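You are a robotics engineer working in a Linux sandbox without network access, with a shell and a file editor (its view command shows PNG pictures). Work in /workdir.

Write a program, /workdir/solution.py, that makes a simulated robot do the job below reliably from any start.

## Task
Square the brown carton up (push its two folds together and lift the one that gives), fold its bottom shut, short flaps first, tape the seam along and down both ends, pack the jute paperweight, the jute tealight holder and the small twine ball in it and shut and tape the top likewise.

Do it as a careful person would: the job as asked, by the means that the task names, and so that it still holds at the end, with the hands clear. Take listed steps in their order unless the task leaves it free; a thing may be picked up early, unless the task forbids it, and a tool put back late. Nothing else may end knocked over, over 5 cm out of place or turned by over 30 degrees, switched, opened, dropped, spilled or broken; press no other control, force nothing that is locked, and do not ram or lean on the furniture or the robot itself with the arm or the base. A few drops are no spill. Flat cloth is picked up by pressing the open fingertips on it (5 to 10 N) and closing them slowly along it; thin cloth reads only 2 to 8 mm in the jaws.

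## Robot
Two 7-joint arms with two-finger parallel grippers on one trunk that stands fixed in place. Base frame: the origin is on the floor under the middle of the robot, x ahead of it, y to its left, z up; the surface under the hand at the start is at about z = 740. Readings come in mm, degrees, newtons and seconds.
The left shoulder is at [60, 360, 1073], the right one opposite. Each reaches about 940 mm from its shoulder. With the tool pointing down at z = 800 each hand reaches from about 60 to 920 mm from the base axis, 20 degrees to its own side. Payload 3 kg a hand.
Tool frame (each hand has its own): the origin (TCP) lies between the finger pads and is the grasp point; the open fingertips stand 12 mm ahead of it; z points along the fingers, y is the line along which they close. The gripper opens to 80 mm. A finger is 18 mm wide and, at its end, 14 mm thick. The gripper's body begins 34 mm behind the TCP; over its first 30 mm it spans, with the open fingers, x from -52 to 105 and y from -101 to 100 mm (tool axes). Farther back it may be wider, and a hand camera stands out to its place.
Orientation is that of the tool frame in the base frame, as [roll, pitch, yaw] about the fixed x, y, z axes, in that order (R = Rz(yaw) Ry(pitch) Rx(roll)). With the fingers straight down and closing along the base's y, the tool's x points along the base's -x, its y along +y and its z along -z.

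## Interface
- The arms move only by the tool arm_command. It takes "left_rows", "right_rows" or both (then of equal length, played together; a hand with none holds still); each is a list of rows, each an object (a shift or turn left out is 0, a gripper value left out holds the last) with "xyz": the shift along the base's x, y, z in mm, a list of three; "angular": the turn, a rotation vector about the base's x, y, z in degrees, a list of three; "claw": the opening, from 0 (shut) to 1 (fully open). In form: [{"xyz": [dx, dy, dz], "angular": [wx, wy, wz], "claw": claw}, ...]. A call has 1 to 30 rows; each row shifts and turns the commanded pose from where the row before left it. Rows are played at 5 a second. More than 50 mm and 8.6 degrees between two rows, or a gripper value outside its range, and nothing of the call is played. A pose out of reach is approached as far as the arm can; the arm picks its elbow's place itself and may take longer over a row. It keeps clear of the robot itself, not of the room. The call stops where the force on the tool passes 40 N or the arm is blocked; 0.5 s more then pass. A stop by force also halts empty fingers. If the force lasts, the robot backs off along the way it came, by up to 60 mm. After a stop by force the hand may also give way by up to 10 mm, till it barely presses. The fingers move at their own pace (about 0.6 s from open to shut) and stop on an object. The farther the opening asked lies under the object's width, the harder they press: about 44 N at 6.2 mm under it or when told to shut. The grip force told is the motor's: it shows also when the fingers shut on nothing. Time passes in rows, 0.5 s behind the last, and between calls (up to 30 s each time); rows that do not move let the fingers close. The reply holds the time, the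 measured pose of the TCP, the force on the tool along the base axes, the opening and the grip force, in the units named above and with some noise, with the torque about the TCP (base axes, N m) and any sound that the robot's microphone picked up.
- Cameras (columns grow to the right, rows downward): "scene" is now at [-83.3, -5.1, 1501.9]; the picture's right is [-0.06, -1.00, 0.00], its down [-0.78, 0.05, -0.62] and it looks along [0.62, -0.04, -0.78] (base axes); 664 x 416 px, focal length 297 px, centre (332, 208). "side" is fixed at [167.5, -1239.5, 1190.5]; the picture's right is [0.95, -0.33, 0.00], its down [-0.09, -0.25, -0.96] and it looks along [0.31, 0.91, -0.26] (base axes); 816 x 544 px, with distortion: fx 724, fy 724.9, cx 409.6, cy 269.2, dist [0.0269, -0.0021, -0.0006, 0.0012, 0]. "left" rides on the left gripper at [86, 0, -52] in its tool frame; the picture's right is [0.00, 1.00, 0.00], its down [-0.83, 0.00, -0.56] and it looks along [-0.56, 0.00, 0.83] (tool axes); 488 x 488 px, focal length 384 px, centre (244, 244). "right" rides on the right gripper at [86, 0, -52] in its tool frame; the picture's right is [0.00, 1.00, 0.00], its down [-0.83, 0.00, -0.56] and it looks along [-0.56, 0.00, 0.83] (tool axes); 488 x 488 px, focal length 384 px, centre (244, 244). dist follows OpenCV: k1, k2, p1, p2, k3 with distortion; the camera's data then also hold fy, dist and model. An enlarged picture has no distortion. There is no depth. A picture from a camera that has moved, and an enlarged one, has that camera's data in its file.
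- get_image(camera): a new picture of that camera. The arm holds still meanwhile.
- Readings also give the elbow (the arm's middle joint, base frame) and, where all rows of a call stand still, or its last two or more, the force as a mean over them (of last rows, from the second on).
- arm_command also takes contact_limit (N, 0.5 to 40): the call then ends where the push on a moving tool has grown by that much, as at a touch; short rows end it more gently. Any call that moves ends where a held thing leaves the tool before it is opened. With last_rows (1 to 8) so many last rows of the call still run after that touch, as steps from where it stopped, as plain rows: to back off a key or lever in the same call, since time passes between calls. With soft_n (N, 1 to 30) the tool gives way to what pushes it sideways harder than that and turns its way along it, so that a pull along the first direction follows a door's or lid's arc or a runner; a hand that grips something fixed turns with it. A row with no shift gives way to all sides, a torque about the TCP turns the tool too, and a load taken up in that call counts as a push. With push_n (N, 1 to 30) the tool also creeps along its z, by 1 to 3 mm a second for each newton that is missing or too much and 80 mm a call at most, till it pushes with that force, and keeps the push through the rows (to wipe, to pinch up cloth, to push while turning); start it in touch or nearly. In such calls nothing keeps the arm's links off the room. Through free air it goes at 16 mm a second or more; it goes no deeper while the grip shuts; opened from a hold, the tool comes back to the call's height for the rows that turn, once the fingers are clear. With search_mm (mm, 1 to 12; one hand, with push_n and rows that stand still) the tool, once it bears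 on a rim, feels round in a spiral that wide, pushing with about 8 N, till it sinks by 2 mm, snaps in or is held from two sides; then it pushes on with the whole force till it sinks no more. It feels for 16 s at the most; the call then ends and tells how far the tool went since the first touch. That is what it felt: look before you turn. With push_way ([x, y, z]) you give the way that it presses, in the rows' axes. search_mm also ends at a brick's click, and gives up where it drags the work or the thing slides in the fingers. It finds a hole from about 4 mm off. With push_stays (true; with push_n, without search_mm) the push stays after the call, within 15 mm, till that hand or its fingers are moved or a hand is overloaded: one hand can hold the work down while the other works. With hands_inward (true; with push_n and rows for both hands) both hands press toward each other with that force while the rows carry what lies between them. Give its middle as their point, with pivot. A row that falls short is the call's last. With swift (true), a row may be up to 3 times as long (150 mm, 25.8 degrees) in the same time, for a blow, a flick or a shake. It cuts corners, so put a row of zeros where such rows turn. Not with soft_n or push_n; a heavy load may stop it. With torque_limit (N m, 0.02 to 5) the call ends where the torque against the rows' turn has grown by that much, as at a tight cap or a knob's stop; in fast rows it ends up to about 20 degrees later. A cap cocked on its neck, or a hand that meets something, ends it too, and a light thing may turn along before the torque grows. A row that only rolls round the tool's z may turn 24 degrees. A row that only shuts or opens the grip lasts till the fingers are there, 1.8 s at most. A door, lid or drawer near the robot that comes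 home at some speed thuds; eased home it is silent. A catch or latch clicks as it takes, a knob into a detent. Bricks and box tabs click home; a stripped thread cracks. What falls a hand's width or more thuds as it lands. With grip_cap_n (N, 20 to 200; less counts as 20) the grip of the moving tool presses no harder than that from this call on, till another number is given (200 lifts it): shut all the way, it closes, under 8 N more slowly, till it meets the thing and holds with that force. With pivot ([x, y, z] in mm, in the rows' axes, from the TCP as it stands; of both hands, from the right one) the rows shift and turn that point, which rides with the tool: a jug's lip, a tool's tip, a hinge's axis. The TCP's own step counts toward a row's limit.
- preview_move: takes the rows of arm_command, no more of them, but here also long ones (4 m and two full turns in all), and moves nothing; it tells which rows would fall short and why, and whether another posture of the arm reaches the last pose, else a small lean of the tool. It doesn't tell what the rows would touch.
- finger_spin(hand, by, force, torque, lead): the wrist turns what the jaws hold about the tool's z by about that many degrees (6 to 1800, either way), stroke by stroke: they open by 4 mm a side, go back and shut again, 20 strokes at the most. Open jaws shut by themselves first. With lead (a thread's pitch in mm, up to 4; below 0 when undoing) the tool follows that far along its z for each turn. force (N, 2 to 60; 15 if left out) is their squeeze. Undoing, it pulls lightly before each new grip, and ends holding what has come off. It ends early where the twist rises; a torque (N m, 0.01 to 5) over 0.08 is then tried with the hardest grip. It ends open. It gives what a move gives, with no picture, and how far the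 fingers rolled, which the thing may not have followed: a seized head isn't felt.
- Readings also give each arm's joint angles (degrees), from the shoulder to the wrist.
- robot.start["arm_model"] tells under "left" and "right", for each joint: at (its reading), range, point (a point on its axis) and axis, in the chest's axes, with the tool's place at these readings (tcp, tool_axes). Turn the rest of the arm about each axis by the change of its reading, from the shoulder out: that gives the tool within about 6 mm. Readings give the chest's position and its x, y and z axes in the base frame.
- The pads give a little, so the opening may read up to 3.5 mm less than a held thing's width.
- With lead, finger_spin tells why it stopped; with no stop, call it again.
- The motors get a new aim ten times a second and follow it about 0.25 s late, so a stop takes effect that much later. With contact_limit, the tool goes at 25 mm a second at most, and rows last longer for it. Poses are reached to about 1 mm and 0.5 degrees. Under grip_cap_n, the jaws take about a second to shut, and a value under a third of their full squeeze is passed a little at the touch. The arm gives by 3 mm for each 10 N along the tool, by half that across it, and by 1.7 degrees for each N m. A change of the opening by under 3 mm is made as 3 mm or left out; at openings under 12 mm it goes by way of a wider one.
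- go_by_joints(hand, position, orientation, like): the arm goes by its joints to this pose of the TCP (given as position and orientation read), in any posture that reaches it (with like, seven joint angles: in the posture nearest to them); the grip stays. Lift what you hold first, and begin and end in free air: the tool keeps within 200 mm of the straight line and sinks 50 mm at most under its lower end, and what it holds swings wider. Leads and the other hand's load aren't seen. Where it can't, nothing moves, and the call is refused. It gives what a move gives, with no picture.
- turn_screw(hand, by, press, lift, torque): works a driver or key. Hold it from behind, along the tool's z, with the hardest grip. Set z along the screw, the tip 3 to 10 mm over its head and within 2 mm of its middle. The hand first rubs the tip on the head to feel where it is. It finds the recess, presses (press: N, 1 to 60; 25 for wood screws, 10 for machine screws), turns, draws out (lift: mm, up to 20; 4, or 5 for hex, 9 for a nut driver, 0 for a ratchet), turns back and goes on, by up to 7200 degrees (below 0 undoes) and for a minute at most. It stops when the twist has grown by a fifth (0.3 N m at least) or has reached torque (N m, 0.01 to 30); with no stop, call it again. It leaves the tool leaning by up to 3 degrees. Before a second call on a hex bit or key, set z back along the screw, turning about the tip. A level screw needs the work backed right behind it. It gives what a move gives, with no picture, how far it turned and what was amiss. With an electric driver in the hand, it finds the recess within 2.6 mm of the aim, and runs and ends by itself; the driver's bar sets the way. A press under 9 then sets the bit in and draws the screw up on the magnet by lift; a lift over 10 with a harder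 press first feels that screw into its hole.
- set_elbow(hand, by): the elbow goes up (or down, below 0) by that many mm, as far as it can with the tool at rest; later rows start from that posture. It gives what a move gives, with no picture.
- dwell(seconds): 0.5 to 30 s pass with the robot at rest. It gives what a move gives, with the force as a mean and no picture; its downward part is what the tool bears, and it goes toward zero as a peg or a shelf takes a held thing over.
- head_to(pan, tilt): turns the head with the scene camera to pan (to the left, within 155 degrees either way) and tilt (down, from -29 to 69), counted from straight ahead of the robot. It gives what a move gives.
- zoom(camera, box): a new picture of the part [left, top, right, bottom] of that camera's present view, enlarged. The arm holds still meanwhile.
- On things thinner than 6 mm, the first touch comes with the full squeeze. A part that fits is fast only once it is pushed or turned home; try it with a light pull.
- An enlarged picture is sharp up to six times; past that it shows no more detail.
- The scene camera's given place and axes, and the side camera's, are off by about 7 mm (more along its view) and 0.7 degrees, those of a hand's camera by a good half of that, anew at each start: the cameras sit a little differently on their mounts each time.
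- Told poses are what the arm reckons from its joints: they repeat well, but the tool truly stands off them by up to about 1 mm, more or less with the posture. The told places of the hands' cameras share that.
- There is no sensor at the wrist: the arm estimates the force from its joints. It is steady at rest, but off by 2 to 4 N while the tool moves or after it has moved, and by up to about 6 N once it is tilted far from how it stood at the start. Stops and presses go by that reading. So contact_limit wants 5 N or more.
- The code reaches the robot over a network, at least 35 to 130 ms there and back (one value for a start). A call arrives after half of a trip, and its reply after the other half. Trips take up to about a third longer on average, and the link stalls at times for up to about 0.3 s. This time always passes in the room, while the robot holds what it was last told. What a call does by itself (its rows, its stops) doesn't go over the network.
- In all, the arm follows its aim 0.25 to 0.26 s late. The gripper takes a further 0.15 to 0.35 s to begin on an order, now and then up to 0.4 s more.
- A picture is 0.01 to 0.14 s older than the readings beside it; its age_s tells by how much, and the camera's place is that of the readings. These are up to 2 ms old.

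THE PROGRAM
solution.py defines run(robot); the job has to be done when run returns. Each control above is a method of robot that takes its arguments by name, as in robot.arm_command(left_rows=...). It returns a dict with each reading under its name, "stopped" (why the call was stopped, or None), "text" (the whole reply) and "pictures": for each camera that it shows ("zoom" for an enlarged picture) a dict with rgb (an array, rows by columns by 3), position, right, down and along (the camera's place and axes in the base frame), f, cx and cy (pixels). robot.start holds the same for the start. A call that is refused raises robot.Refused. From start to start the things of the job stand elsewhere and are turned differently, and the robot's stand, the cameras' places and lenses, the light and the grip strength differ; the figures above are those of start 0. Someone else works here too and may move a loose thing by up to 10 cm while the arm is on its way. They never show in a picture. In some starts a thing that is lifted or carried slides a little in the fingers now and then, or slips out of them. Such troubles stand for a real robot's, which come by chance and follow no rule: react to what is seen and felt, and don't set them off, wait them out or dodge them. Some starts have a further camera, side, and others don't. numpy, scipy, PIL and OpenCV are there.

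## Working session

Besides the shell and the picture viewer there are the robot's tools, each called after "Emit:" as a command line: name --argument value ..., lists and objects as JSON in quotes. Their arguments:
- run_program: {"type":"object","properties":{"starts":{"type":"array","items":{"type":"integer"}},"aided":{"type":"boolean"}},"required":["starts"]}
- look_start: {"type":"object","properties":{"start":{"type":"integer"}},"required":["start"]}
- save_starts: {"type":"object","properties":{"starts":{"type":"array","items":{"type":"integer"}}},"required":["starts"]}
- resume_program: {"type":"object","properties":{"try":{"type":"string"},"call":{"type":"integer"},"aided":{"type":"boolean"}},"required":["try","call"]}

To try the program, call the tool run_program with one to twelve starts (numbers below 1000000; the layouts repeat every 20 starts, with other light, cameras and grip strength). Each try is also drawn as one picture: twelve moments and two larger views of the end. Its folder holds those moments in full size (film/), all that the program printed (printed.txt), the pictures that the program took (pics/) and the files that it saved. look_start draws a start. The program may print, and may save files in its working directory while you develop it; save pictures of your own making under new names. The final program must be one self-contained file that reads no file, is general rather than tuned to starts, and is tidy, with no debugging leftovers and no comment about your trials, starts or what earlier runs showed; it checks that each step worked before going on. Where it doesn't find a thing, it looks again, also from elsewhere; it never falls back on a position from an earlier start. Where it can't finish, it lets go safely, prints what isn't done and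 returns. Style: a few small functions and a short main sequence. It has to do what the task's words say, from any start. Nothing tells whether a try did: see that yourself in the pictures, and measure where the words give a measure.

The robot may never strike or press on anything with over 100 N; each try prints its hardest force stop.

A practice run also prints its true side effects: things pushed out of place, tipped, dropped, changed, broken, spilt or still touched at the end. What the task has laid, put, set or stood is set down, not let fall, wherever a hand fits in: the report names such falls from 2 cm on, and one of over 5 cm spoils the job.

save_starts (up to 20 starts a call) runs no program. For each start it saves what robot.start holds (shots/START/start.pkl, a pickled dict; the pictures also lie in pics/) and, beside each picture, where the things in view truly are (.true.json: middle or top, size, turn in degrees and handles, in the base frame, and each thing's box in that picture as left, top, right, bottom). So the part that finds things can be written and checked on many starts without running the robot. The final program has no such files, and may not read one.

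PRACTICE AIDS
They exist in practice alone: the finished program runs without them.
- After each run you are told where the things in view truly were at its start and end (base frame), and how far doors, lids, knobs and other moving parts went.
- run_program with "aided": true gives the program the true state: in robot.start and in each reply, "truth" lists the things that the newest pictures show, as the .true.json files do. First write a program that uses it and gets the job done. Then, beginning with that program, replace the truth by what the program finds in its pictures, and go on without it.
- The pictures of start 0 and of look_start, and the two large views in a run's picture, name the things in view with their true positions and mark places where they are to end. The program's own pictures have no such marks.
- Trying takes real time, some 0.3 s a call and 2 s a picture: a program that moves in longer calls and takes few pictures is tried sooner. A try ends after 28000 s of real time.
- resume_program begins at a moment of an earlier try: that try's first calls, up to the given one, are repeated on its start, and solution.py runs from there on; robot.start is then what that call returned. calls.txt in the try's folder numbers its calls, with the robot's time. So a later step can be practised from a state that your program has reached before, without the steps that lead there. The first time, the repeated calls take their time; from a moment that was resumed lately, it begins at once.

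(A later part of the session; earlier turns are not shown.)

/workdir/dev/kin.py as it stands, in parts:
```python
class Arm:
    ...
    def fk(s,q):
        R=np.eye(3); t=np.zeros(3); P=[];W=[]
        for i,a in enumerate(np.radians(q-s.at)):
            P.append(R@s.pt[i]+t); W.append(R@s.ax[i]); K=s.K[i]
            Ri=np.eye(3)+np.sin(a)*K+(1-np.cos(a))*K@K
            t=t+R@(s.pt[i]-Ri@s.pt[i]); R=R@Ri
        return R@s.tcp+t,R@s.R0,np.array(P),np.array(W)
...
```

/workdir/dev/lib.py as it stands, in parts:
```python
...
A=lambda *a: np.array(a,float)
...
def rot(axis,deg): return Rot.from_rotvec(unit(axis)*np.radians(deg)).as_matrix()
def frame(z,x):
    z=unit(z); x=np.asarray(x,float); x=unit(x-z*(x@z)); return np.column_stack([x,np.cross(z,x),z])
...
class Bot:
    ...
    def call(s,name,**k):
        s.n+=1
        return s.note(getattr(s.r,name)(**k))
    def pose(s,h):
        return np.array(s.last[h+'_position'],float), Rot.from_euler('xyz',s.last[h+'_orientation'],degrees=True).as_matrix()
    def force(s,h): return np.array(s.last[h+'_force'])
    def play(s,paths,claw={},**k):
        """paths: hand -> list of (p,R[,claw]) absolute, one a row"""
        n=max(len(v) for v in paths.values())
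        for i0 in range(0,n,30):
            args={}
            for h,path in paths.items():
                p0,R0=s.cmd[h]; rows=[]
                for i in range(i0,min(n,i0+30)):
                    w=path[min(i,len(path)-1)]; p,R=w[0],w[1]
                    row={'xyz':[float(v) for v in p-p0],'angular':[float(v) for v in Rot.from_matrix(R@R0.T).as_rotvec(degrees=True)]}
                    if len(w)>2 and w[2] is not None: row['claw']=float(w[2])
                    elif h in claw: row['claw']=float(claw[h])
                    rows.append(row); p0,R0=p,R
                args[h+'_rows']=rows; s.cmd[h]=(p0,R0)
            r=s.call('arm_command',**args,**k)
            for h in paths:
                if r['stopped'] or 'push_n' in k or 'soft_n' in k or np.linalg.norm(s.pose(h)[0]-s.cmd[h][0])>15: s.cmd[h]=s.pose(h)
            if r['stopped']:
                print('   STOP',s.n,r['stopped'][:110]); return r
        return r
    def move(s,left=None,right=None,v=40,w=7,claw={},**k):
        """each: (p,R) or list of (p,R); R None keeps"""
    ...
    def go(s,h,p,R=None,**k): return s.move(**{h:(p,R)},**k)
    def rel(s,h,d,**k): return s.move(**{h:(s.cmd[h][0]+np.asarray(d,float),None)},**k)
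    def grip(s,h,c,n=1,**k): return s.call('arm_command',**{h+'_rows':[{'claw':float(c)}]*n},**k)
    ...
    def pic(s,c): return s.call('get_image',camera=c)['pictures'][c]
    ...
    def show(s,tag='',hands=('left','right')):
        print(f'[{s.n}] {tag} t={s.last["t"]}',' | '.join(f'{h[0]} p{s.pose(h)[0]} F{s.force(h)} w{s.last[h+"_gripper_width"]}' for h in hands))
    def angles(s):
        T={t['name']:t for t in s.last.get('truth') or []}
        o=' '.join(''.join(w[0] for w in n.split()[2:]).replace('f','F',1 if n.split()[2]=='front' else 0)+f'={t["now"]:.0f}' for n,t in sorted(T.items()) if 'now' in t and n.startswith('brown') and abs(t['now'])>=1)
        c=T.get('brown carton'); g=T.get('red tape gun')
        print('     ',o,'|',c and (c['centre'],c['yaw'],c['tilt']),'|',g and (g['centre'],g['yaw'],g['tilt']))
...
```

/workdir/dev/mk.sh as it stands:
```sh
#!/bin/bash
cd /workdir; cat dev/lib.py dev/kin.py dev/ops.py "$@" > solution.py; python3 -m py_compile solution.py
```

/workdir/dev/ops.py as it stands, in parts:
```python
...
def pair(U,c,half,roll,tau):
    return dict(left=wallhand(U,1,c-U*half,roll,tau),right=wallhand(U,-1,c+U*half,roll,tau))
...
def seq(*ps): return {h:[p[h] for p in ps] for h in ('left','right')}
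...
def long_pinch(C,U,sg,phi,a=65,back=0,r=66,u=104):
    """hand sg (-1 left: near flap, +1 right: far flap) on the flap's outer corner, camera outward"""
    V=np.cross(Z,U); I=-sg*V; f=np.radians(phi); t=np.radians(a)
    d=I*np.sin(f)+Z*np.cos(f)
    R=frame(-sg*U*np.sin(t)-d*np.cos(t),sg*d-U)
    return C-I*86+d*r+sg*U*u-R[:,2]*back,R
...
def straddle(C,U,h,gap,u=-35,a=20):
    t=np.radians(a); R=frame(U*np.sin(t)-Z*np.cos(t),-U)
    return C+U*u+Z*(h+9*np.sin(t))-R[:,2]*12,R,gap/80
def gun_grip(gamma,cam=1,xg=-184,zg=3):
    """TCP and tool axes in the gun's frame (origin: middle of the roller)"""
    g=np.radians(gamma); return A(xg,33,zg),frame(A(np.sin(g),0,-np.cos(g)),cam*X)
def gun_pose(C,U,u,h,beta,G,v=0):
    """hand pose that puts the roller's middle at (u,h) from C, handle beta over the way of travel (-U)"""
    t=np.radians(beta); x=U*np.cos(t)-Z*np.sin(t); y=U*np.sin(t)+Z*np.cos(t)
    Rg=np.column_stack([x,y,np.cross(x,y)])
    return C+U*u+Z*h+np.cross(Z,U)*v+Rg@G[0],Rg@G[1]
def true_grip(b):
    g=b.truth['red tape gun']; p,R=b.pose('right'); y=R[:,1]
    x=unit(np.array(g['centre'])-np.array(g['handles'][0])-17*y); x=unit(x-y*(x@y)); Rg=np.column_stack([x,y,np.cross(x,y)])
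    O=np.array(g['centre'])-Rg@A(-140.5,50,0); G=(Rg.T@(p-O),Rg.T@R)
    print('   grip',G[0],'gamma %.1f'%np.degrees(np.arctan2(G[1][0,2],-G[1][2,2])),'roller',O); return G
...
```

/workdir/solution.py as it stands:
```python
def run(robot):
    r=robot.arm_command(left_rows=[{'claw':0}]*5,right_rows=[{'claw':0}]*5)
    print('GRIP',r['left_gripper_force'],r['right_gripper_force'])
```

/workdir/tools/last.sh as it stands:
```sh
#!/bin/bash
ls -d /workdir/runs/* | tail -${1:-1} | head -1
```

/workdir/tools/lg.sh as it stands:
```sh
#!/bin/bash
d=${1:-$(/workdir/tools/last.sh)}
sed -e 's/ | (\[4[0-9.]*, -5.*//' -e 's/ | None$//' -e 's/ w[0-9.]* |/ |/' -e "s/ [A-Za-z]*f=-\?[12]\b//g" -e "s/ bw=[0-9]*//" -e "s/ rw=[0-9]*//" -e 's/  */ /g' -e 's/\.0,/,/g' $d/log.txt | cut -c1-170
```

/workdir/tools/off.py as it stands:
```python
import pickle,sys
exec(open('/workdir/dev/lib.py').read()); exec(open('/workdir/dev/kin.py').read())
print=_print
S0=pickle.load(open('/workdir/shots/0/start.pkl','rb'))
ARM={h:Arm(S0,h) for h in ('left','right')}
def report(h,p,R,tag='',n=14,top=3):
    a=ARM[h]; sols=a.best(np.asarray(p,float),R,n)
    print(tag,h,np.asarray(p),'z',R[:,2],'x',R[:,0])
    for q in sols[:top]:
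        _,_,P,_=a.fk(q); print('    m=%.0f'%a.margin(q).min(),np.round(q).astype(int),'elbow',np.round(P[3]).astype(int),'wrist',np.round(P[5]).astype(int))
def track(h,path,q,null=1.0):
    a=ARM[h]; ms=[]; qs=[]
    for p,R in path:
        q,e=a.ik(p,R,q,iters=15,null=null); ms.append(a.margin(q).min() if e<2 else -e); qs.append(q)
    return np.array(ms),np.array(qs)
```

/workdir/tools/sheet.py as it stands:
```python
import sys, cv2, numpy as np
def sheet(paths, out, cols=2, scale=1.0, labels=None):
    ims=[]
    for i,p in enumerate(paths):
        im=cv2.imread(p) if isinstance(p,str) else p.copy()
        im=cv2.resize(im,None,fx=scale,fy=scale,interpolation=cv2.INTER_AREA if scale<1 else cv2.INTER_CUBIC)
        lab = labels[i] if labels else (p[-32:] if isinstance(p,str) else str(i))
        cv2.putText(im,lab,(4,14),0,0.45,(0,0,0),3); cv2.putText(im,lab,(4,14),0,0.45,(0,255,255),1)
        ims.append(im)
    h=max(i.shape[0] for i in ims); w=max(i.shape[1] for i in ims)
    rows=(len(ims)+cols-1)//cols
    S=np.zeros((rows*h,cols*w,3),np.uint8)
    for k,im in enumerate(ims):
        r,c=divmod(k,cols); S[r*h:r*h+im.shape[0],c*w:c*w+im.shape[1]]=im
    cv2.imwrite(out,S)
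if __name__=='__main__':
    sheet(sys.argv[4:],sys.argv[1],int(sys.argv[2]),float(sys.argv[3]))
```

View /workdir/view/a.png

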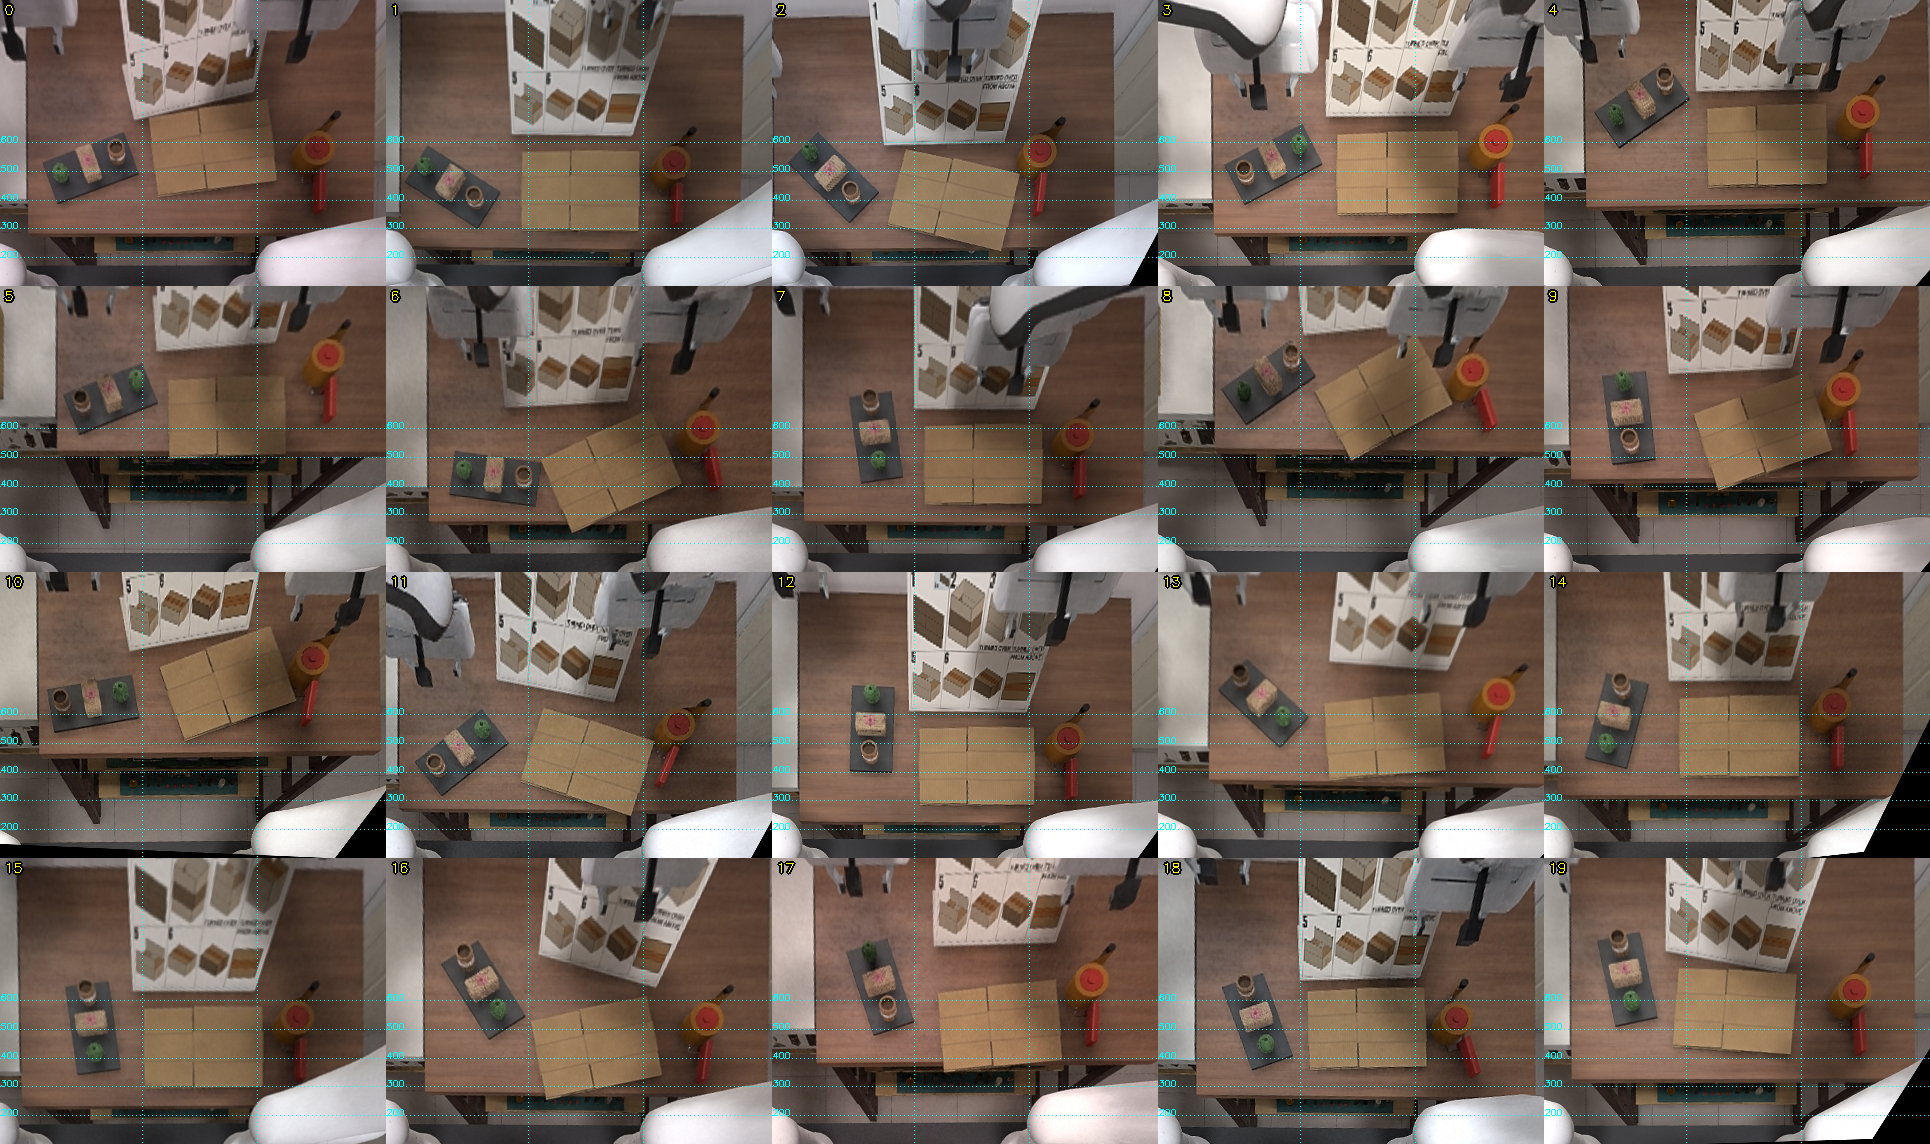

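```bash
cd /workdir
cat > /tmp/s.py <<'E'
import os; os.environ['OMP_NUM_THREADS']='1'
exec(open('/workdir/tools/off.py').read()); exec(open('/workdir/dev/ops.py').read())
from multiprocessing import Pool
KEY=[(130,-50,84),(130,0,84),(120,12,80),(60,12,70),(0,12,62),(-60,12,55),(-120,12,47),(-130,0,45),(-130,-45,45),(-150,-45,60)]
def job(a):
    az,x,y,ga,cam,xg=a
    U=-rot(Z,az)@X; G=gun_grip(ga,cam,xg); out=[]
    for z in (927,845):
        path=[gun_pose(A(x,y,z),U,*k,G) for k in KEY]
        best=-99
        for q in ARM['right'].best(*path[4],n=7)[:3]:
            m1,q1=track('right',path[4:],q); m2,q2=track('right',path[4::-1],q)
            ok=all(ARM['right'].fk(k)[2][3][2]>900 for k in list(q1)+list(q2))
            m=min(m1.min(),m2.min())
            if ok: best=max(best,m)
        out.append(best)
    return min(out)
if __name__=='__main__':
    xs=(390,480,530,560,590,615)
    with Pool() as P:
        for ga,cam,xg in ((12,-1,-182),(38,-1,-220),(38,1,-182)):
            print('gamma',ga,'cam',cam,'rows az, cols x',xs,'y=-130 | -210 | -290')
            for az in (210,225,240,255,270):
                r=P.map(job,[(az,x,y,ga,cam,xg) for y in (-130,-210,-290) for x in xs])
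                print(az,' | '.join(' '.join('%3.0f'%max(v,-9) for v in r[i:i+6]) for i in (0,6,12)),flush=True)
E
time python3 /tmp/s.py
```

```text
gamma 12 cam -1 rows az, cols x (390, 480, 530, 560, 590, 615) y=-130 | -210 | -290
210  -9  12  19  24  29  32 |   5  17  25  29  34  35 |  15  26  33  38  42  33
225  13  29  36  39  -9  -9 |  20  34  43  42  29  -9 |  29  43  50  43  29  -9
240  30  45  38  -9  -9  -9 |  35  51  44  33  -9  -9 |  42  46  45  36  -9  -9
255  44  46  -3  -9  -9  -9 |  46  43  39  -9  -9  -9 |  43  37  32  27  -9  -9
270  44  37  -9  -9  -9  -9 |  41  32  24  -9  -9  -9 |  40  31  21  -9  -9  -9
gamma 38 cam -1 rows az, cols x (390, 480, 530, 560, 590, 615) y=-130 | -210 | -290
210  -9  -9   2   6  11  15 |  -9   2   9  13  17  21 |   5  13  18  21  25  28
225  -3  12  20  25  29  -9 |   9  20  27  31  35  -9 |  20  30  36  40  45  -4
240  16  30  38  38  -9  -9 |  24  37  46  51  -3  -9 |  33  46  55  56  35  -9
255  33  49  47  -9  -9  -9 |  38  55  57  44  -9  -9 |  45  52  50  49  27  -9
270  48  54  42  -9  -9  -9 |  50  49  44  40  -9  -9 |  49  42  36  28  -9  -9
gamma 38 cam 1 rows az, cols x (390, 480, 530, 560, 590, 615) y=-130 | -210 | -290
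210  -9  -9   3   8  11  12 |  -9  -9   8  10  15  15 |   2   9  14  18  23  21
225  -9   8  17   9   7  -9 |   5  16  24  18  12   8 |  17  27  30  24  16   9
240  13  14   6   9  -9  -9 |  21  23  15   8  13  -9 |  30  32  24  17  15  -9
255  26   6  16  28  -9  -9 |  27  18  14  23  -4  -9 |  30  28  20  28  27  -9
270  32  31  29  -5  -9  -9 |  29  27  26  25  -3  -9 |  25  25  21  19  -4  -9
real	0m43.961s
user	1m23.040s
sys	0m0.121s
```

```bash
cd /workdir
cat >> dev/ops.py <<'E'
def hold_pose(C,U,u,h=0,az=30,tilt=50):
    """left hand, open, from the near left: one fingertip on each long flap; h: gap over the flaps' top (C at the hinges' height)"""
    V=np.cross(Z,U); a=np.radians(az); t=np.radians(tilt); F=V*np.cos(a)+U*np.sin(a)
    R=frame(F*np.sin(t)-Z*np.cos(t),Z)
    return C+U*u+Z*(h+1.5)+R[:,0]*9-R[:,2]*12,R
def blade_gap(beta):
    t=np.radians(beta); return max(12.5,26.2*np.sin(t)-11.2*np.cos(t))
E
cat > dev/e21.py <<'E'
def run(robot):
    b=Bot(robot)
    U=rot(Z,-91)@X; V=np.cross(Z,U); C=A(540,-191,927)
    def st(h,u=60): p,R,_=straddle(C,-U,h,80,u=-u); return p,R
    b.move(right=[st(120),st(10)],claw={'right':1}); b.move(right=st(-1),v=4); b.show('right holds')
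    b.rel('left',Z*60); b.move(left=hold_pose(C+A(-60,80,60),U,-30)); 
    b.move(left=hold_pose(C,U,-30,10)); b.move(left=hold_pose(C,U,-30,-1),v=4); b.show('left holds'); b.angles()
    b.rel('right',Z*40); b.pic('side')
    O=A(623.5,-617,769); G=gun_grip(14,-1,-182,4); p=O+G[0]; R=G[1]
    b.move(right=[(A(540,-400,1020),None),(p+Z*110,R)],claw={'right':.55}); b.go('right',p,v=20); b.grip('right',0); b.call('dwell',seconds=.5); b.show('gun',['right'])
    b.rel('right',Z*150); b.pic('side'); true_grip(b); print(b.last['right_joint angles'],b.last['left_joint angles'])
    P=gun_pose(C,-U,-230,60,60,G); b.move(right=P); true_grip(b); print(b.last['right_joint angles']); b.pic('side')
    P=gun_pose(C,-U,0,130,84,G); b.move(right=P); true_grip(b); print(b.last['right_joint angles']); b.pic('side')
E
dev/mk.sh dev/e21.py; cat > /tmp/t.py <<'E'
exec(open('/workdir/tools/off.py').read()); exec(open('/workdir/dev/ops.py').read())
U=rot(Z,-91)@X; C=A(540,-191,927); G=gun_grip(14,-1,-182,4)
report('right',*gun_pose(C,-U,140,-50,84,G),top=2)
report('right',*gun_pose(C,-U,150,20,84,G),top=2)
report('left',*hold_pose(C,U,50),top=2)
report('left',*hold_pose(C,U,-30),top=2)
E
python3 /tmp/t.py; sed -n '99,103p' runs/027*/calls.txt
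```

```text
 right [ 546.7  -37.3 1061.5] z [-1.   0.  -0.2] x [-0.2 -0.1  1. ]
    m=24 [  9  71  39  30  21 145  54] elbow [ 367 -258 1117] wrist [ 734 -122 1154]
 right [ 546.9  -27.3 1131.5] z [-1.   0.  -0.2] x [-0.2 -0.1  1. ]
 left [ 536.2 -239.2  943.1] z [ 0.7 -0.4 -0.6] x [ 0.6 -0.3  0.8]
    m=53 [  14   46   46   96 -108   34  -84] elbow [ 306  239 1251] wrist [ 450  -85 1083]
    m=42 [ 58  37 -12  95 -83   9 -80] elbow [ 209  153 1278] wrist [ 453  -88 1088]
 left [ 537.6 -159.2  943.1] z [ 0.7 -0.4 -0.6] x [ 0.6 -0.3  0.8]
    m=48 [  -2   41   54  110 -116   33  -79] elbow [ 307  302 1278] wrist [ 455   -9 1089]
    m=47 [  34   28   11  106 -109   14  -66] elbow [ 235  222 1312] wrist [ 463  -20 1103]
99 246.7 s arm_command
100 246.9 s get_image
101 247.0 s get_image
102 248.9 s arm_command
103 250.5 s arm_command
```

```bash
cd /workdir; cat dev/e13.py; sed -n '77,101p' runs/027*/calls.txt | tr '\n' ';'; tools/lg.sh runs/020_start0 | tail -22; cat dev/e12.py
```

```text
def run(robot):
    b=Bot(robot)
    U=-Y; V=X; C=A(538,-188.5,927)
    J=lambda:print(b.last['left_joint angles'],b.last['right_joint angles'])
    RA=frame(-Z*np.cos(np.radians(30))-V*.5,-V)
    hold=lambda h:(C-V*12+Z*(h+4.5)-RA[:,2]*12,RA)
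    lp=lambda sg,*a,**k: long_pinch(C,U,sg,*a,**k)
    b.move(left=lp(-1,0,back=70),claw={'left':.4,'right':1})
    b.move(right=[hold(130)]); b.move(right=[hold(30),hold(-8)],v=20); b.show(); b.angles(); J()
    b.move(left=lp(-1,0),v=20); b.grip('left',0); b.show(); b.angles(); b.pic('side')
    b.move(left=[lp(-1,p) for p in range(0,46,5)]); b.show(); b.angles(); b.pic('side')
    b.move(right=[(hold(0)[0]+V*15+Z*30,None),(hold(0)[0]+V*25+Z*140,None),(C+U*200+Z*200,DOWN)]); b.show(); b.angles()
    b.move(right=lp(1,0,back=70),claw={'right':.4}); b.move(right=lp(1,0),v=20); b.grip('right',0); b.show(); b.angles()
    b.move(right=[lp(1,p) for p in range(0,46,5)]); b.show(); b.angles(); J()
    b.move(left=[lp(-1,p) for p in range(45,76,5)],right=[lp(1,p) for p in range(45,76,5)]); b.show(); b.angles(); J(); b.pic('side')
    b.call('dwell',seconds=6)
    b.move(left=[lp(-1,p) for p in range(75,44,-5)],right=[lp(1,p) for p in range(75,44,-5)]); b.show(); b.angles()
    b.call('arm_command',left_rows=[{'claw':.2}],right_rows=[{'claw':.2}])
    b.move(left=lp(-1,45,back=50),right=lp(1,45,back=50)); b.angles()
    b.move(left=straddle(C,U,120,80)[:2],right=(A(450,-500,1100),DOWN),claw={'left':1}); b.angles()
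    b.move(left=straddle(C,U,52,80)[:2],v=20)
    b.play({'left':[straddle(C,U,72*np.cos(np.radians(p))+1.5,2*(86-72*np.sin(np.radians(p)))+3) for p in (45,50,55,60,65,70,75,80,85,90,93)]}); b.show(); b.angles(); b.pic('side'); b.pic('left')
77 201.7 s get_image;78 205.5 s arm_command;79 207.0 s arm_command;80 209.0 s arm_command;81 210.4 s arm_command;82 211.7 s arm_command;83 211.8 s get_image;84 214.4 s arm_command;85 214.4 s get_image;86 217.2 s arm_command;87 221.0 s arm_command;88 222.3 s arm_command;89 223.5 s arm_command;90 226.1 s arm_command;91 228.2 s arm_command;92 228.2 s get_image;93 234.8 s dwell;94 236.8 s arm_command;95 237.7 s arm_command;96 238.7 s arm_command;97 242.1 s arm_command;98 243.6 s arm_command;99 246.7 s arm_command;100 246.9 s get_image;101 247.0 s get_image; lbf=92 lw=88 rbf=92 | ([453, -186, 876.0], -90, 90)
[17.4, -1.6, 16.3, 139.1, 97.1, 50, -132.4] [1.6, 18.9, 16.4, 112.7, 3.6, 76.9, 16.8]
[5] t=211.7 l p[452.2 -85.9 992.8] F[ 0. 3. -1.4] | r p[ 532.9 -188.5 936.7] F[ 0.1 -1.5 8.1] w80.0
 lbf=93 lw=88 rbf=92 | ([452, -186, 876.0], -90, 90)
[7] t=214.4 l p[498.6 -85.9 973.9] F[-2.5 2.4 1.9] | r p[ 533.2 -188.4 936.7] F[ 1. -0.4 7.7] w80.0
 Fbf=44 lbf=93 lw=88 rbf=93 | ([453, -186, 876.0], -90, 90)
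[9] t=217.2 l p[499.3 -85.7 974. ] F[0. 5.6 0.9] | r p[ 537.5 -388.6 1127. ] F[ 0.4 1.7 -0.3] w80.0
 Fbf=45 lbf=89 lw=88 rbf=85 | ([454, -186, 876.0], -90, 90)
[12] t=223.5 l p[498.6 -86.1 973.7] F[-2.5 1.9 2.4] | r p[ 624.2 -292.6 993. ] F[-0.3 0.3 -0.2] w3.2
 Fbf=45 lbf=88 lw=88 rbf=85 | ([451, -186, 876.0], -90, 90)
[13] t=226.1 l p[498.6 -86.7 973.8] F[-2. -0.7 1.8] | r p[ 577.6 -291.3 974.3] F[-0.1 5.1 2.6] w3.2
 bbf=44 Fbf=45 lbf=88 lw=89 rbf=88 | ([451, -187, 876.0], -91, 90)
[15.9, 23, 16.3, 117.1, 82.9, 64.1, -88.7] [-15, 9.4, 3.9, 135.7, 85, 71.1, -10.6]
[14] t=228.2 l p[515.1 -86.6 947.5] F[-4. 4.8 9.7] | r p[ 561.6 -292.5 946.8] F[2.8 0.6 8.1] w3.5
 bbf=72 Fbf=72 lbf=89 lw=88 rbf=89 | ([452, -187, 876.0], -90, 90)
[12.9, 34.3, 16, 108.6, 81.2, 76.2, -66.1] [-17.4, 14, 3.5, 140.2, 95.9, 78.6, -49.7]
[17] t=236.8 l p[499.6 -85.7 973.8] F[-3. 3.2 -1.4] | r p[ 578.1 -292.7 973.7] F[-0.1 1.7 -2.5] w3.2
 bbf=45 Fbf=45 lbf=89 lw=88 rbf=89 | ([452, -185, 877.0], -90, 90)
 bbf=41 Fbf=41 lbf=88 lw=88 rbf=88 | ([452, -185, 876.0], -91, 90)
 bbf=40 Fbf=41 lbf=88 lw=88 rbf=88 | ([453, -187, 876.0], -91, 90)
[22] t=246.7 l p[ 539.4 -150.9 944.1] F[-0.7 0.8 7.9] | r p[ 450.4 -500.4 1101. ] F[1.1 0.8 0.3] w16.2
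 bbf=89 Fbf=90 lbf=90 lw=88 rbf=90 | ([453, -186, 876.0], -91, 90)
def run(robot):
    b=Bot(robot)
    U=-Y; V=X; C=A(539,-191.5,923)
    b.grip('left',.4); b.rel('left',Z*70)
    def both(u,h): return {k:(C+sg*U*(u+47)+V*22+Z*(h+12),DOWN) for k,sg in (('left',-1),('right',1))}
    b.move(**both(150,150),claw={'left':1,'right':1}); b.move(**both(145,62)); b.show(); b.angles()
    b.move(**seq(both(128,62),both(110,60),both(90,54),both(76,44)),v=8); b.show(); b.angles()
    b.move(**seq(both(68,25),both(66,0)),v=8); b.show(); b.angles(); b.pic('side')
    for hold in (0,0,10,30,30):
        b.move(**seq(both(68,-15),both(74,-32)),v=8); b.show(hold); b.angles()
        if hold: b.call('dwell',seconds=hold); b.show()
        b.move(**seq(both(66,0),both(66,45)),v=15); b.angles()
    b.move(**both(120,170)); b.call('dwell',seconds=20); b.angles(); b.pic('scene')
```

```bash
cd /workdir; cat > dev/e21.py <<'E'
def run(robot):
    b=Bot(robot)
    U0=rot(Z,-91)@X; C0=A(540,-188,927); C=A(480,-200,927); U=rot(Z,-105)@X; V=np.cross(Z,U)
    w=lambda C,U,half,h=-45: pair(U,C+Z*h,half,0,55)
    b.move(**seq(w(C0,U0,170,20),w(C0,U0,135)),claw={'left':1,'right':1}); b.move(**w(C0,U0,122),v=4); b.call('dwell',seconds=.5); b.show('squeeze'); b.angles()
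    b.move(**seq(*[w(C0+(C-C0)*s,rot(Z,-14*s)@U0,122) for s in np.linspace(0,1,6)[1:]]),v=15); b.call('dwell',seconds=.5); b.show('turned'); b.angles(); b.pic('side')
    b.move(**seq(w(C,U,135),w(C,U,190,40)),v=20); b.angles()
    def st(h,gap=80): return straddle(C,-U,h,gap,u=-70,a=25)
    b.move(right=[st(120)[:2]]); b.move(right=st(52)[:2],v=20)
    b.play({'right':[st(72*np.cos(np.radians(p))+1.5,2*(86-72*np.sin(np.radians(p)))+3) for p in (45,50,55,60,65,70,75,80,85,90,93)]}); b.show('right holds'); b.angles()
    b.move(left=hold_pose(C+A(-60,80,60),U,-30)); 
    b.move(left=hold_pose(C,U,-20,10)); b.move(left=hold_pose(C,U,-20,-2),v=4); b.show('left holds'); b.angles(); b.pic('side')
    b.rel('right',Z*40); b.show(); b.angles()
    O=A(623.5,-617,769); G=gun_grip(14,-1,-182,4); p=O+G[0]; R=G[1]
    b.move(right=[(A(480,-400,1020),None),(p+Z*110,R)],claw={'right':.55}); b.go('right',p,v=20); b.grip('right',0); b.call('dwell',seconds=.5); b.show('gun',['right'])
    b.rel('right',Z*150); b.pic('side'); true_grip(b); print(b.last['right_joint angles'],b.last['left_joint angles'])
    P=gun_pose(C,-U,-230,60,60,G); b.move(right=P); true_grip(b); print(b.last['right_joint angles']); b.pic('side')
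    P=gun_pose(C-V*-60,-U,0,130,84,G); b.move(right=P); true_grip(b); print(b.last['right_joint angles']); b.pic('side')
E
dev/mk.sh dev/e21.py
```

```text
(no output)
```

Emit:
resume_program --try "027_start0" --call 97 --aided true

```text
start 0: the program ran to its end; ended at 289 s after 25 calls; force stops 4, the hardest at 51 N; side effects: tape gun is still touched; picture: runs/029_start0/film.png
truly, at the start (base frame, mm): brown carton middle [547.0, -151.0, 742.0], turned -83.0 degrees; jute paperweight middle [496.0, 182.0, 765.0], turned 20.0 degrees; brown carton inside top [503.0, -156.0, 828.0], turned -83.0 degrees; jute tealight holder middle [530.0, 88.0, 769.0], turned 20.0 degrees; small twine ball middle [462.0, 276.0, 770.0], turned 20.0 degrees; brown carton back bottom flap middle [474.0, -330.0, 752.0], turned to 0.0 degrees (shut 90.0, open 0.0); brown carton back wall middle [568.0, -319.0, 752.0], turned to 178.0 degrees (shut 90.0, open 0.0); brown carton right bottom flap middle [482.0, -365.0, 745.0], turned to -0.0 degrees (shut 90.0, open 0.0); brown carton right wall middle [572.0, -354.0, 745.0], turned to 2.0 degrees (shut 90.0, open 0.0); project board middle [496.0, 182.0, 744.0], turned 20.0 degrees; brown carton front bottom flap middle [454.0, -162.0, 742.0], turned to 0.0 degrees (shut 90.0, open 0.0); brown carton back top flap middle [661.0, -308.0, 752.0], turned to 0.0 degrees (shut 90.0, open 0.0); brown carton left bottom flap middle [454.0, -126.0, 749.0], turned to 0.0 degrees (shut 90.0, open 0.0); brown carton left wall middle [543.0, -116.0, 749.0], turned to 2.0 degrees (shut 90.0, open 0.0); brown carton right top flap middle [661.0, -343.0, 745.0], turned to -0.0 degrees (shut 90.0, open 0.0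); brown carton front top flap middle [640.0, -139.0, 742.0], turned to 0.0 degrees (shut 90.0, open 0.0)
truly, at the end (base frame, mm): brown carton middle [414.0, -184.0, 864.0], turned -4.0 degrees; jute paperweight middle [496.0, 182.0, 765.0], turned 20.0 degrees; brown carton inside top [504.0, -146.0, 860.0], turned -4.0 degrees; jute tealight holder middle [530.0, 87.0, 769.0], turned 20.0 degrees; small twine ball middle [462.0, 276.0, 770.0], turned 20.0 degrees; red tape gun middle [539.0, -179.0, 1202.0], turned 62.0 degrees; brown carton right bottom flap middle [509.0, -143.0, 942.0], turned to 88.7 degrees (shut 90.0, open 0.0); brown carton right wall middle [505.0, -191.0, 985.0], turned to 87.7 degrees (shut 90.0, open 0.0); brown carton front bottom flap middle [447.0, -102.0, 863.0], turned to 38.9 degrees (shut 90.0, open 0.0); brown carton back bottom flap middle [563.0, -112.0, 865.0], turned to 43.3 degrees (shut 90.0, open 0.0); brown carton right top flap middle [499.0, -276.0, 966.0], turned to 26.2 degrees (shut 90.0, open 0.0); brown carton back wall middle [587.0, -196.0, 863.0], turned to 92.3 degrees (shut 90.0, open 0.0); brown carton front top flap middle [407.0, -278.0, 864.0], turned to -0.2 degrees (shut 90.0, open 0.0); brown carton left bottom flap middle [499.0, -142.0, 785.0], turned to 88.6 degrees (shut 90.0, open 0.0); brown carton back top flap middle [580.0, -290.0, 863.0], turned to 0.6 degrees (shut 90.0, open 0.0); brown carton left wall middle [496.0, -190.0, 742.0], turned to 87.7 degrees (shut 90.0, open 0.0)
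truly, parts that move: brown carton back bottom flap turns from 90 (shut) to 0 (open) degrees: 0 at the start, -1.3 to 80.3 on the way, 43.3 at the end; brown carton back wall turns from 90 (shut) to 0 (open) degrees: 178 at the start, 45 to 178 on the way, 92.3 at the end; brown carton right bottom flap turns from 90 (shut) to 0 (open) degrees: -0 at the start, -0 to 130.8 on the way, 88.7 at the end; brown carton right wall turns from 90 (shut) to 0 (open) degrees: 2 at the start, 2 to 135 on the way, 87.7 at the end; brown carton front bottom flap turns from 90 (shut) to 0 (open) degrees: 0 at the start, -3.3 to 72 on the way, 38.9 at the end; brown carton back top flap turns from 90 (shut) to 0 (open) degrees: 0 at the start, 0 to 2.6 on the way, 0.6 at the end; brown carton left bottom flap turns from 90 (shut) to 0 (open) degrees: 0 at the start, -2.4 to 125.4 on the way, 88.6 at the end; brown carton left wall turns from 90 (shut) to 0 (open) degrees: 2 at the start, 2 to 135 on the way, 87.7 at the end
```

```bash
cd /workdir; tools/lg.sh; python3 tools/sheet.py view/a.png 2 0.9 $(ls $(tools/last.sh)/pics/*side.png | tail -4); tail -3 $(tools/last.sh)/calls.txt | tr '\n' ';'
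```

```text
 SHORT 1 left 11.3 0.4 [37.8, 22, -1.6, 119.5, 63.3, 32.5, 72.1]
 SHORT 1 right 15.4 3.4 [-19.6, 7.9, 12.4, 138.2, 49.3, 46.3, 45.8]
 STOP 2 stopped in row 3 (right hand): the force on the tool passed its limit at 45 N (the readings are from after the
[3] squeeze t=250.4 l p[544.9 -33.2 900.7] F[-1.1 3.6 -0.9] | r p[ 540.5 -348.6 900.5] F[-0.3 -3. -0.6] w79.8
 bbf=72 Fbf=44 lbf=89 lw=91 rbf=88 rtf=15 | ([472, -151, 918.0], -103, 89)
 SHORT 4 right 8.6 1.0 [-18, -6.4, 12.8, 157.1, 63.4, 40.9, 46.6]
[5] turned t=254.2 l p[516.7 -63.5 894.2] F[ 1.8 16.1 4.7] | r p[ 447.1 -337.9 897.3] F[ 3.8 -14.5 6.2] w80.0
 bbf=80 Fbf=65 lbf=90 lw=92 rbf=89 rtf=26 | ([420, -152, 917.0], -116, 88)
 bbf=44 Fbf=41 lbf=87 lw=90 rtf=12 | ([412, -131, 864.0], -13, 90)
[10] right holds t=267.1 l p[530.9 -4.8 977.2] F[-0.7 1.9 -1.3] | r p[ 460.8 -274.6 947.6] F[-1.6 -2.7 16.7] w30.0
 bbf=44 Fbf=39 lbf=87 ltf=4 lw=89 rtf=38 | ([413, -142, 867.0], -94, 91)
 STOP 11 stopped in row 9 (left hand): the force on the tool passed its limit at 43 N (the readings are from after the 
 STOP 12 stopped in row 3 (left hand): the force on the tool passed its limit at 51 N (the readings are from after the 
 STOP 13 stopped in row 9 (left hand): the force on the tool passed its limit at 45 N (the readings are from after the 
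[13] left holds t=273.1 l p[ 451.9 -108.5 1002.4] F[-0.7 3.3 9.1] | r p[ 462.1 -286.2 950.6] F[ 1.9 -2.3 4.2] w29.8
 bbf=43 Fbf=39 lbf=89 ltf=3 lw=88 rtf=53 | ([410, -180, 866.0], -62, 92)
 SHORT 15 right 14.8 1.6 [7.6, -19.5, -3, 155, 34.2, 41.9, -97.0]
[15] t=273.9 l p[ 454.4 -108.1 1000.2] F[ 1.1 1. -3.3] | r p[ 461.9 -284.1 988.5] F[1.4 1.1 0.6] w30.0
 bbf=43 Fbf=39 lbf=89 lw=88 rtf=26 | ([414, -186, 864.0], -24, 92)
 SHORT 16 right 14.7 1.2 [-14.8, 0.3, -15.4, 153.1, 26.8, 16.9, -56.2]
 SHORT 17 right 14.4 1.5 [-25.1, 21.7, 1.1, 143.9, 67.8, 6.3, -92.5]
[19] gun t=281.6 r p[ 442.9 -594.7 781.7] F[-1.2 2.2 2.5] w22.0
 SHORT 20 right 15.3 1.7 [-15, -6.7, -17.4, 152.9, 14.1, 23.5, -46.2]
 grip [-181.9 32.7 12.1] gamma 13.0 roller [ 625.5 -625. 919.4]
[-15, -6.7, -17.4, 152.9, 14.1, 23.5, -46.2] [83.6, 14.2, -28.3, 117.2, 142.3, -1, 49.2]
 grip [-181.6 32.7 12.8] gamma 13.2 roller [ 418.5 -420.4 987.4]
[-12.2, 15.5, -9.6, 95.8, 3, 145.8, -30.6]
 grip [-181.6 33. 12.6] gamma 13.4 roller [ 533.1 -213.5 1057. ]
[6.9, 38.5, -6.6, 52.4, 52.9, 156.5, 44.8]
120 286.4 s get_image;121 288.8 s arm_command;122 288.9 s get_image;
```

View /workdir/view/a.png

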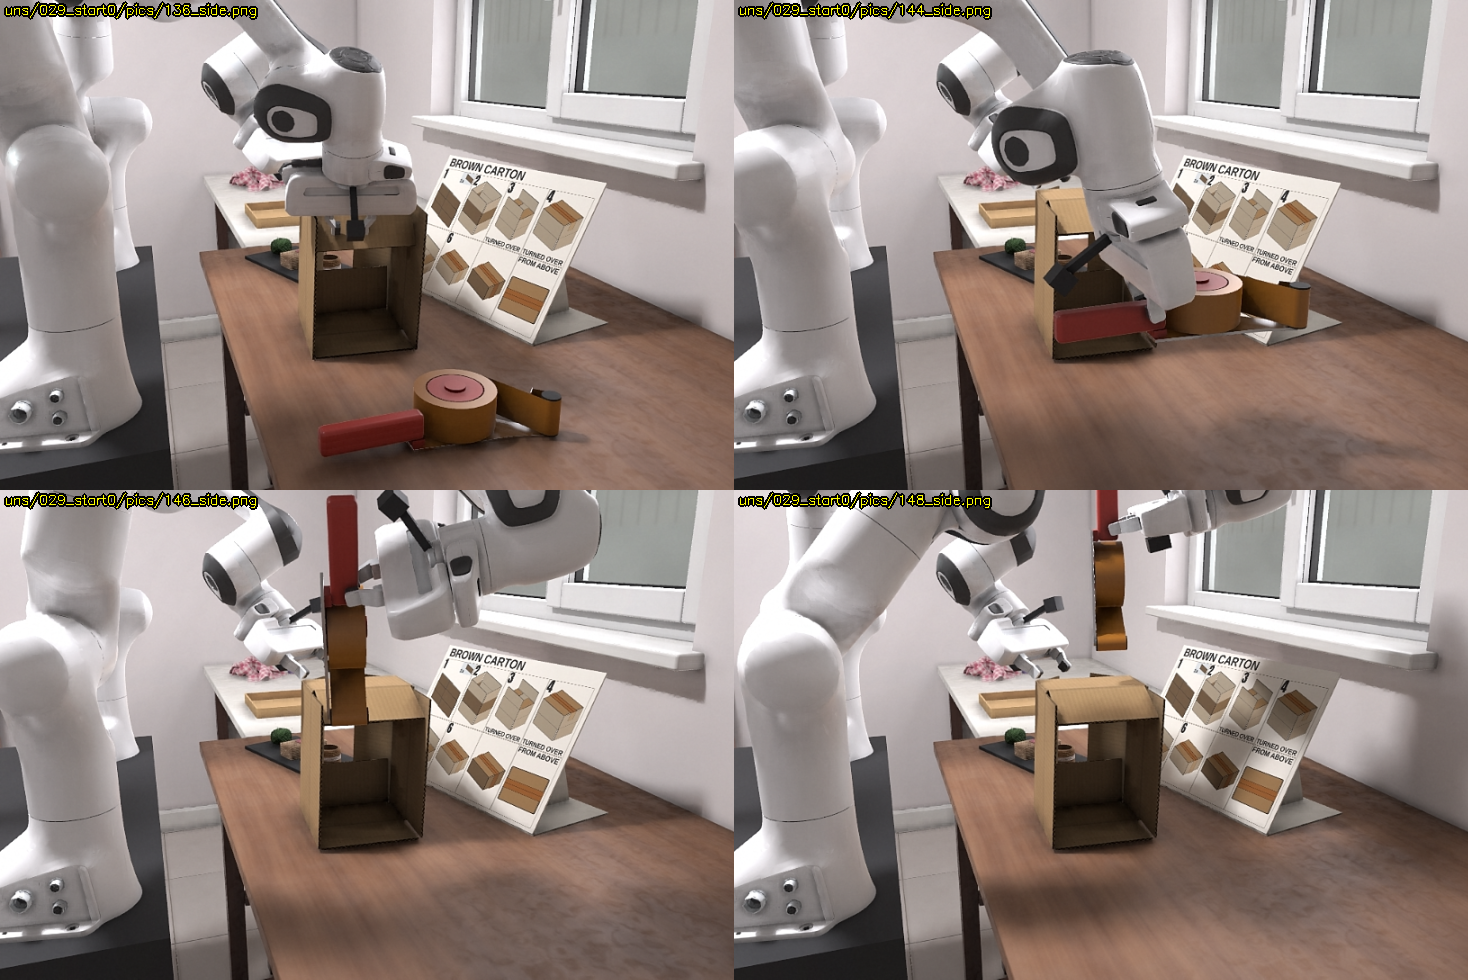

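```bash
cd /workdir; python3 - <<'E'
s=open('dev/lib.py').read()
s=s.replace("""np.linalg.norm(s.pose(h)[0]-s.cmd[h][0])>15: s.cmd[h]=s.pose(h)""","""np.linalg.norm(s.pose(h)[0]-s.cmd[h][0])>3+.4*np.linalg.norm(s.force(h)):
                    if not (r['stopped'] or 'push_n' in k or 'soft_n' in k): print('   RESYNC',s.n,h,s.pose(h)[0]-s.cmd[h][0],r['text'][:200].replace('\\n',' '))
                    s.cmd[h]=s.pose(h)""")
open('dev/lib.py','w').write(s)
s=open('dev/e21.py').read()
s=s.replace("    b.move(**seq(w(C0,U0,170,20),","    b.move(left=long_pinch(C0,U0,-1,45,back=160),right=long_pinch(C0,U0,1,45,back=160)); b.move(**w(C0,U0,240,50)); b.angles()\n    b.move(**seq(w(C0,U0,170,20),")
open('dev/e21.py','w').write(s)
E
dev/mk.sh dev/e21.py
```

```text
(no output)
```

Emit:
resume_program --try "029_start0" --call 97 --aided true

```text
start 0: the program ran to its end; ended at 295 s after 27 calls; force stops 2, the hardest at 50 N; side effects: tape gun is still touched; picture: runs/030_start0/film.png
truly, at the start (base frame, mm): brown carton middle [547.0, -151.0, 742.0], turned -83.0 degrees; jute paperweight middle [496.0, 182.0, 765.0], turned 20.0 degrees; brown carton inside top [503.0, -156.0, 828.0], turned -83.0 degrees; jute tealight holder middle [530.0, 88.0, 769.0], turned 20.0 degrees; small twine ball middle [462.0, 276.0, 770.0], turned 20.0 degrees; brown carton back bottom flap middle [474.0, -330.0, 752.0], turned to 0.0 degrees (shut 90.0, open 0.0); brown carton back wall middle [568.0, -319.0, 752.0], turned to 178.0 degrees (shut 90.0, open 0.0); brown carton right bottom flap middle [482.0, -365.0, 745.0], turned to -0.0 degrees (shut 90.0, open 0.0); brown carton right wall middle [572.0, -354.0, 745.0], turned to 2.0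 degrees (shut 90.0, open 0.0); project board middle [496.0, 182.0, 744.0], turned 20.0 degrees; brown carton front bottom flap middle [454.0, -162.0, 742.0], turned to 0.0 degrees (shut 90.0, open 0.0); brown carton back top flap middle [661.0, -308.0, 752.0], turned to 0.0 degrees (shut 90.0, open 0.0); brown carton left bottom flap middle [454.0, -126.0, 749.0], turned to 0.0 degrees (shut 90.0, open 0.0); brown carton left wall middle [543.0, -116.0, 749.0], turned to 2.0 degrees (shut 90.0, open 0.0); brown carton right top flap middle [661.0, -343.0, 745.0], turned to -0.0 degrees (shut 90.0, open 0.0); brown carton front top flap middle [640.0, -139.0, 742.0], turned to 0.0 degrees (shut 90.0, open 0.0)
truly, at the end (base frame, mm): brown carton middle [445.0, -228.0, 876.0], turned -124.0 degrees; jute paperweight middle [496.0, 182.0, 765.0], turned 20.0 degrees; brown carton inside top [517.0, -276.0, 921.0], turned -124.0 degrees; jute tealight holder middle [530.0, 87.0, 769.0], turned 20.0 degrees; small twine ball middle [462.0, 276.0, 770.0], turned 20.0 degrees; red tape gun middle [549.0, -181.0, 1201.0], turned 72.0 degrees; brown carton front bottom flap middle [468.0, -243.0, 960.0], turned to 40.4 degrees (shut 90.0, open 0.0); brown carton left bottom flap middle [561.0, -210.0, 926.0], turned to 86.5 degrees (shut 90.0, open 0.0); brown carton left wall middle [585.0, -175.0, 876.0], turned to 89.9 degrees (shut 90.0, open 0.0); brown carton back bottom flap middle [566.0, -308.0, 960.0], turned to 40.4 degrees (shut 90.0, open 0.0); brown carton right bottom flap middle [473.0, -341.0, 926.0], turned to 86.5 degrees (shut 90.0, open 0.0); brown carton front top flap middle [440.0, -225.0, 783.0], turned to -7.1 degrees (shut 90.0, open 0.0);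 brown carton back wall middle [589.0, -324.0, 876.0], turned to 90.1 degrees (shut 90.0, open 0.0); brown carton right wall middle [450.0, -378.0, 876.0], turned to 89.9 degrees (shut 90.0, open 0.0); brown carton back top flap middle [589.0, -324.0, 783.0], turned to 1.5 degrees (shut 90.0, open 0.0); brown carton right top flap middle [450.0, -378.0, 786.0], turned to 0.0 degrees (shut 90.0, open 0.0)
truly, parts that move: brown carton back bottom flap turns from 90 (shut) to 0 (open) degrees: 0 at the start, 0 to 55.3 on the way, 40.4 at the end; brown carton back wall turns from 90 (shut) to 0 (open) degrees: 178 at the start, 87.9 to 178 on the way, 90.1 at the end; brown carton right bottom flap turns from 90 (shut) to 0 (open) degrees: -0 at the start, -0 to 88.8 on the way, 86.5 at the end; brown carton right wall turns from 90 (shut) to 0 (open) degrees: 2 at the start, 2 to 92.1 on the way, 89.9 at the end; brown carton front bottom flap turns from 90 (shut) to 0 (open) degrees: 0 at the start, 0 to 49.1 on the way, 40.4 at the end; brown carton back top flap turns from 90 (shut) to 0 (open) degrees: 0 at the start, 0 to 6.8 on the way, 1.5 at the end; brown carton left bottom flap turns from 90 (shut) to 0 (open) degrees: 0 at the start, 0 to 88.7 on the way, 86.5 at the end; brown carton left wall turns from 90 (shut) to 0 (open) degrees: 2 at the start, 2 to 92.1 on the way, 89.9 at the end
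```

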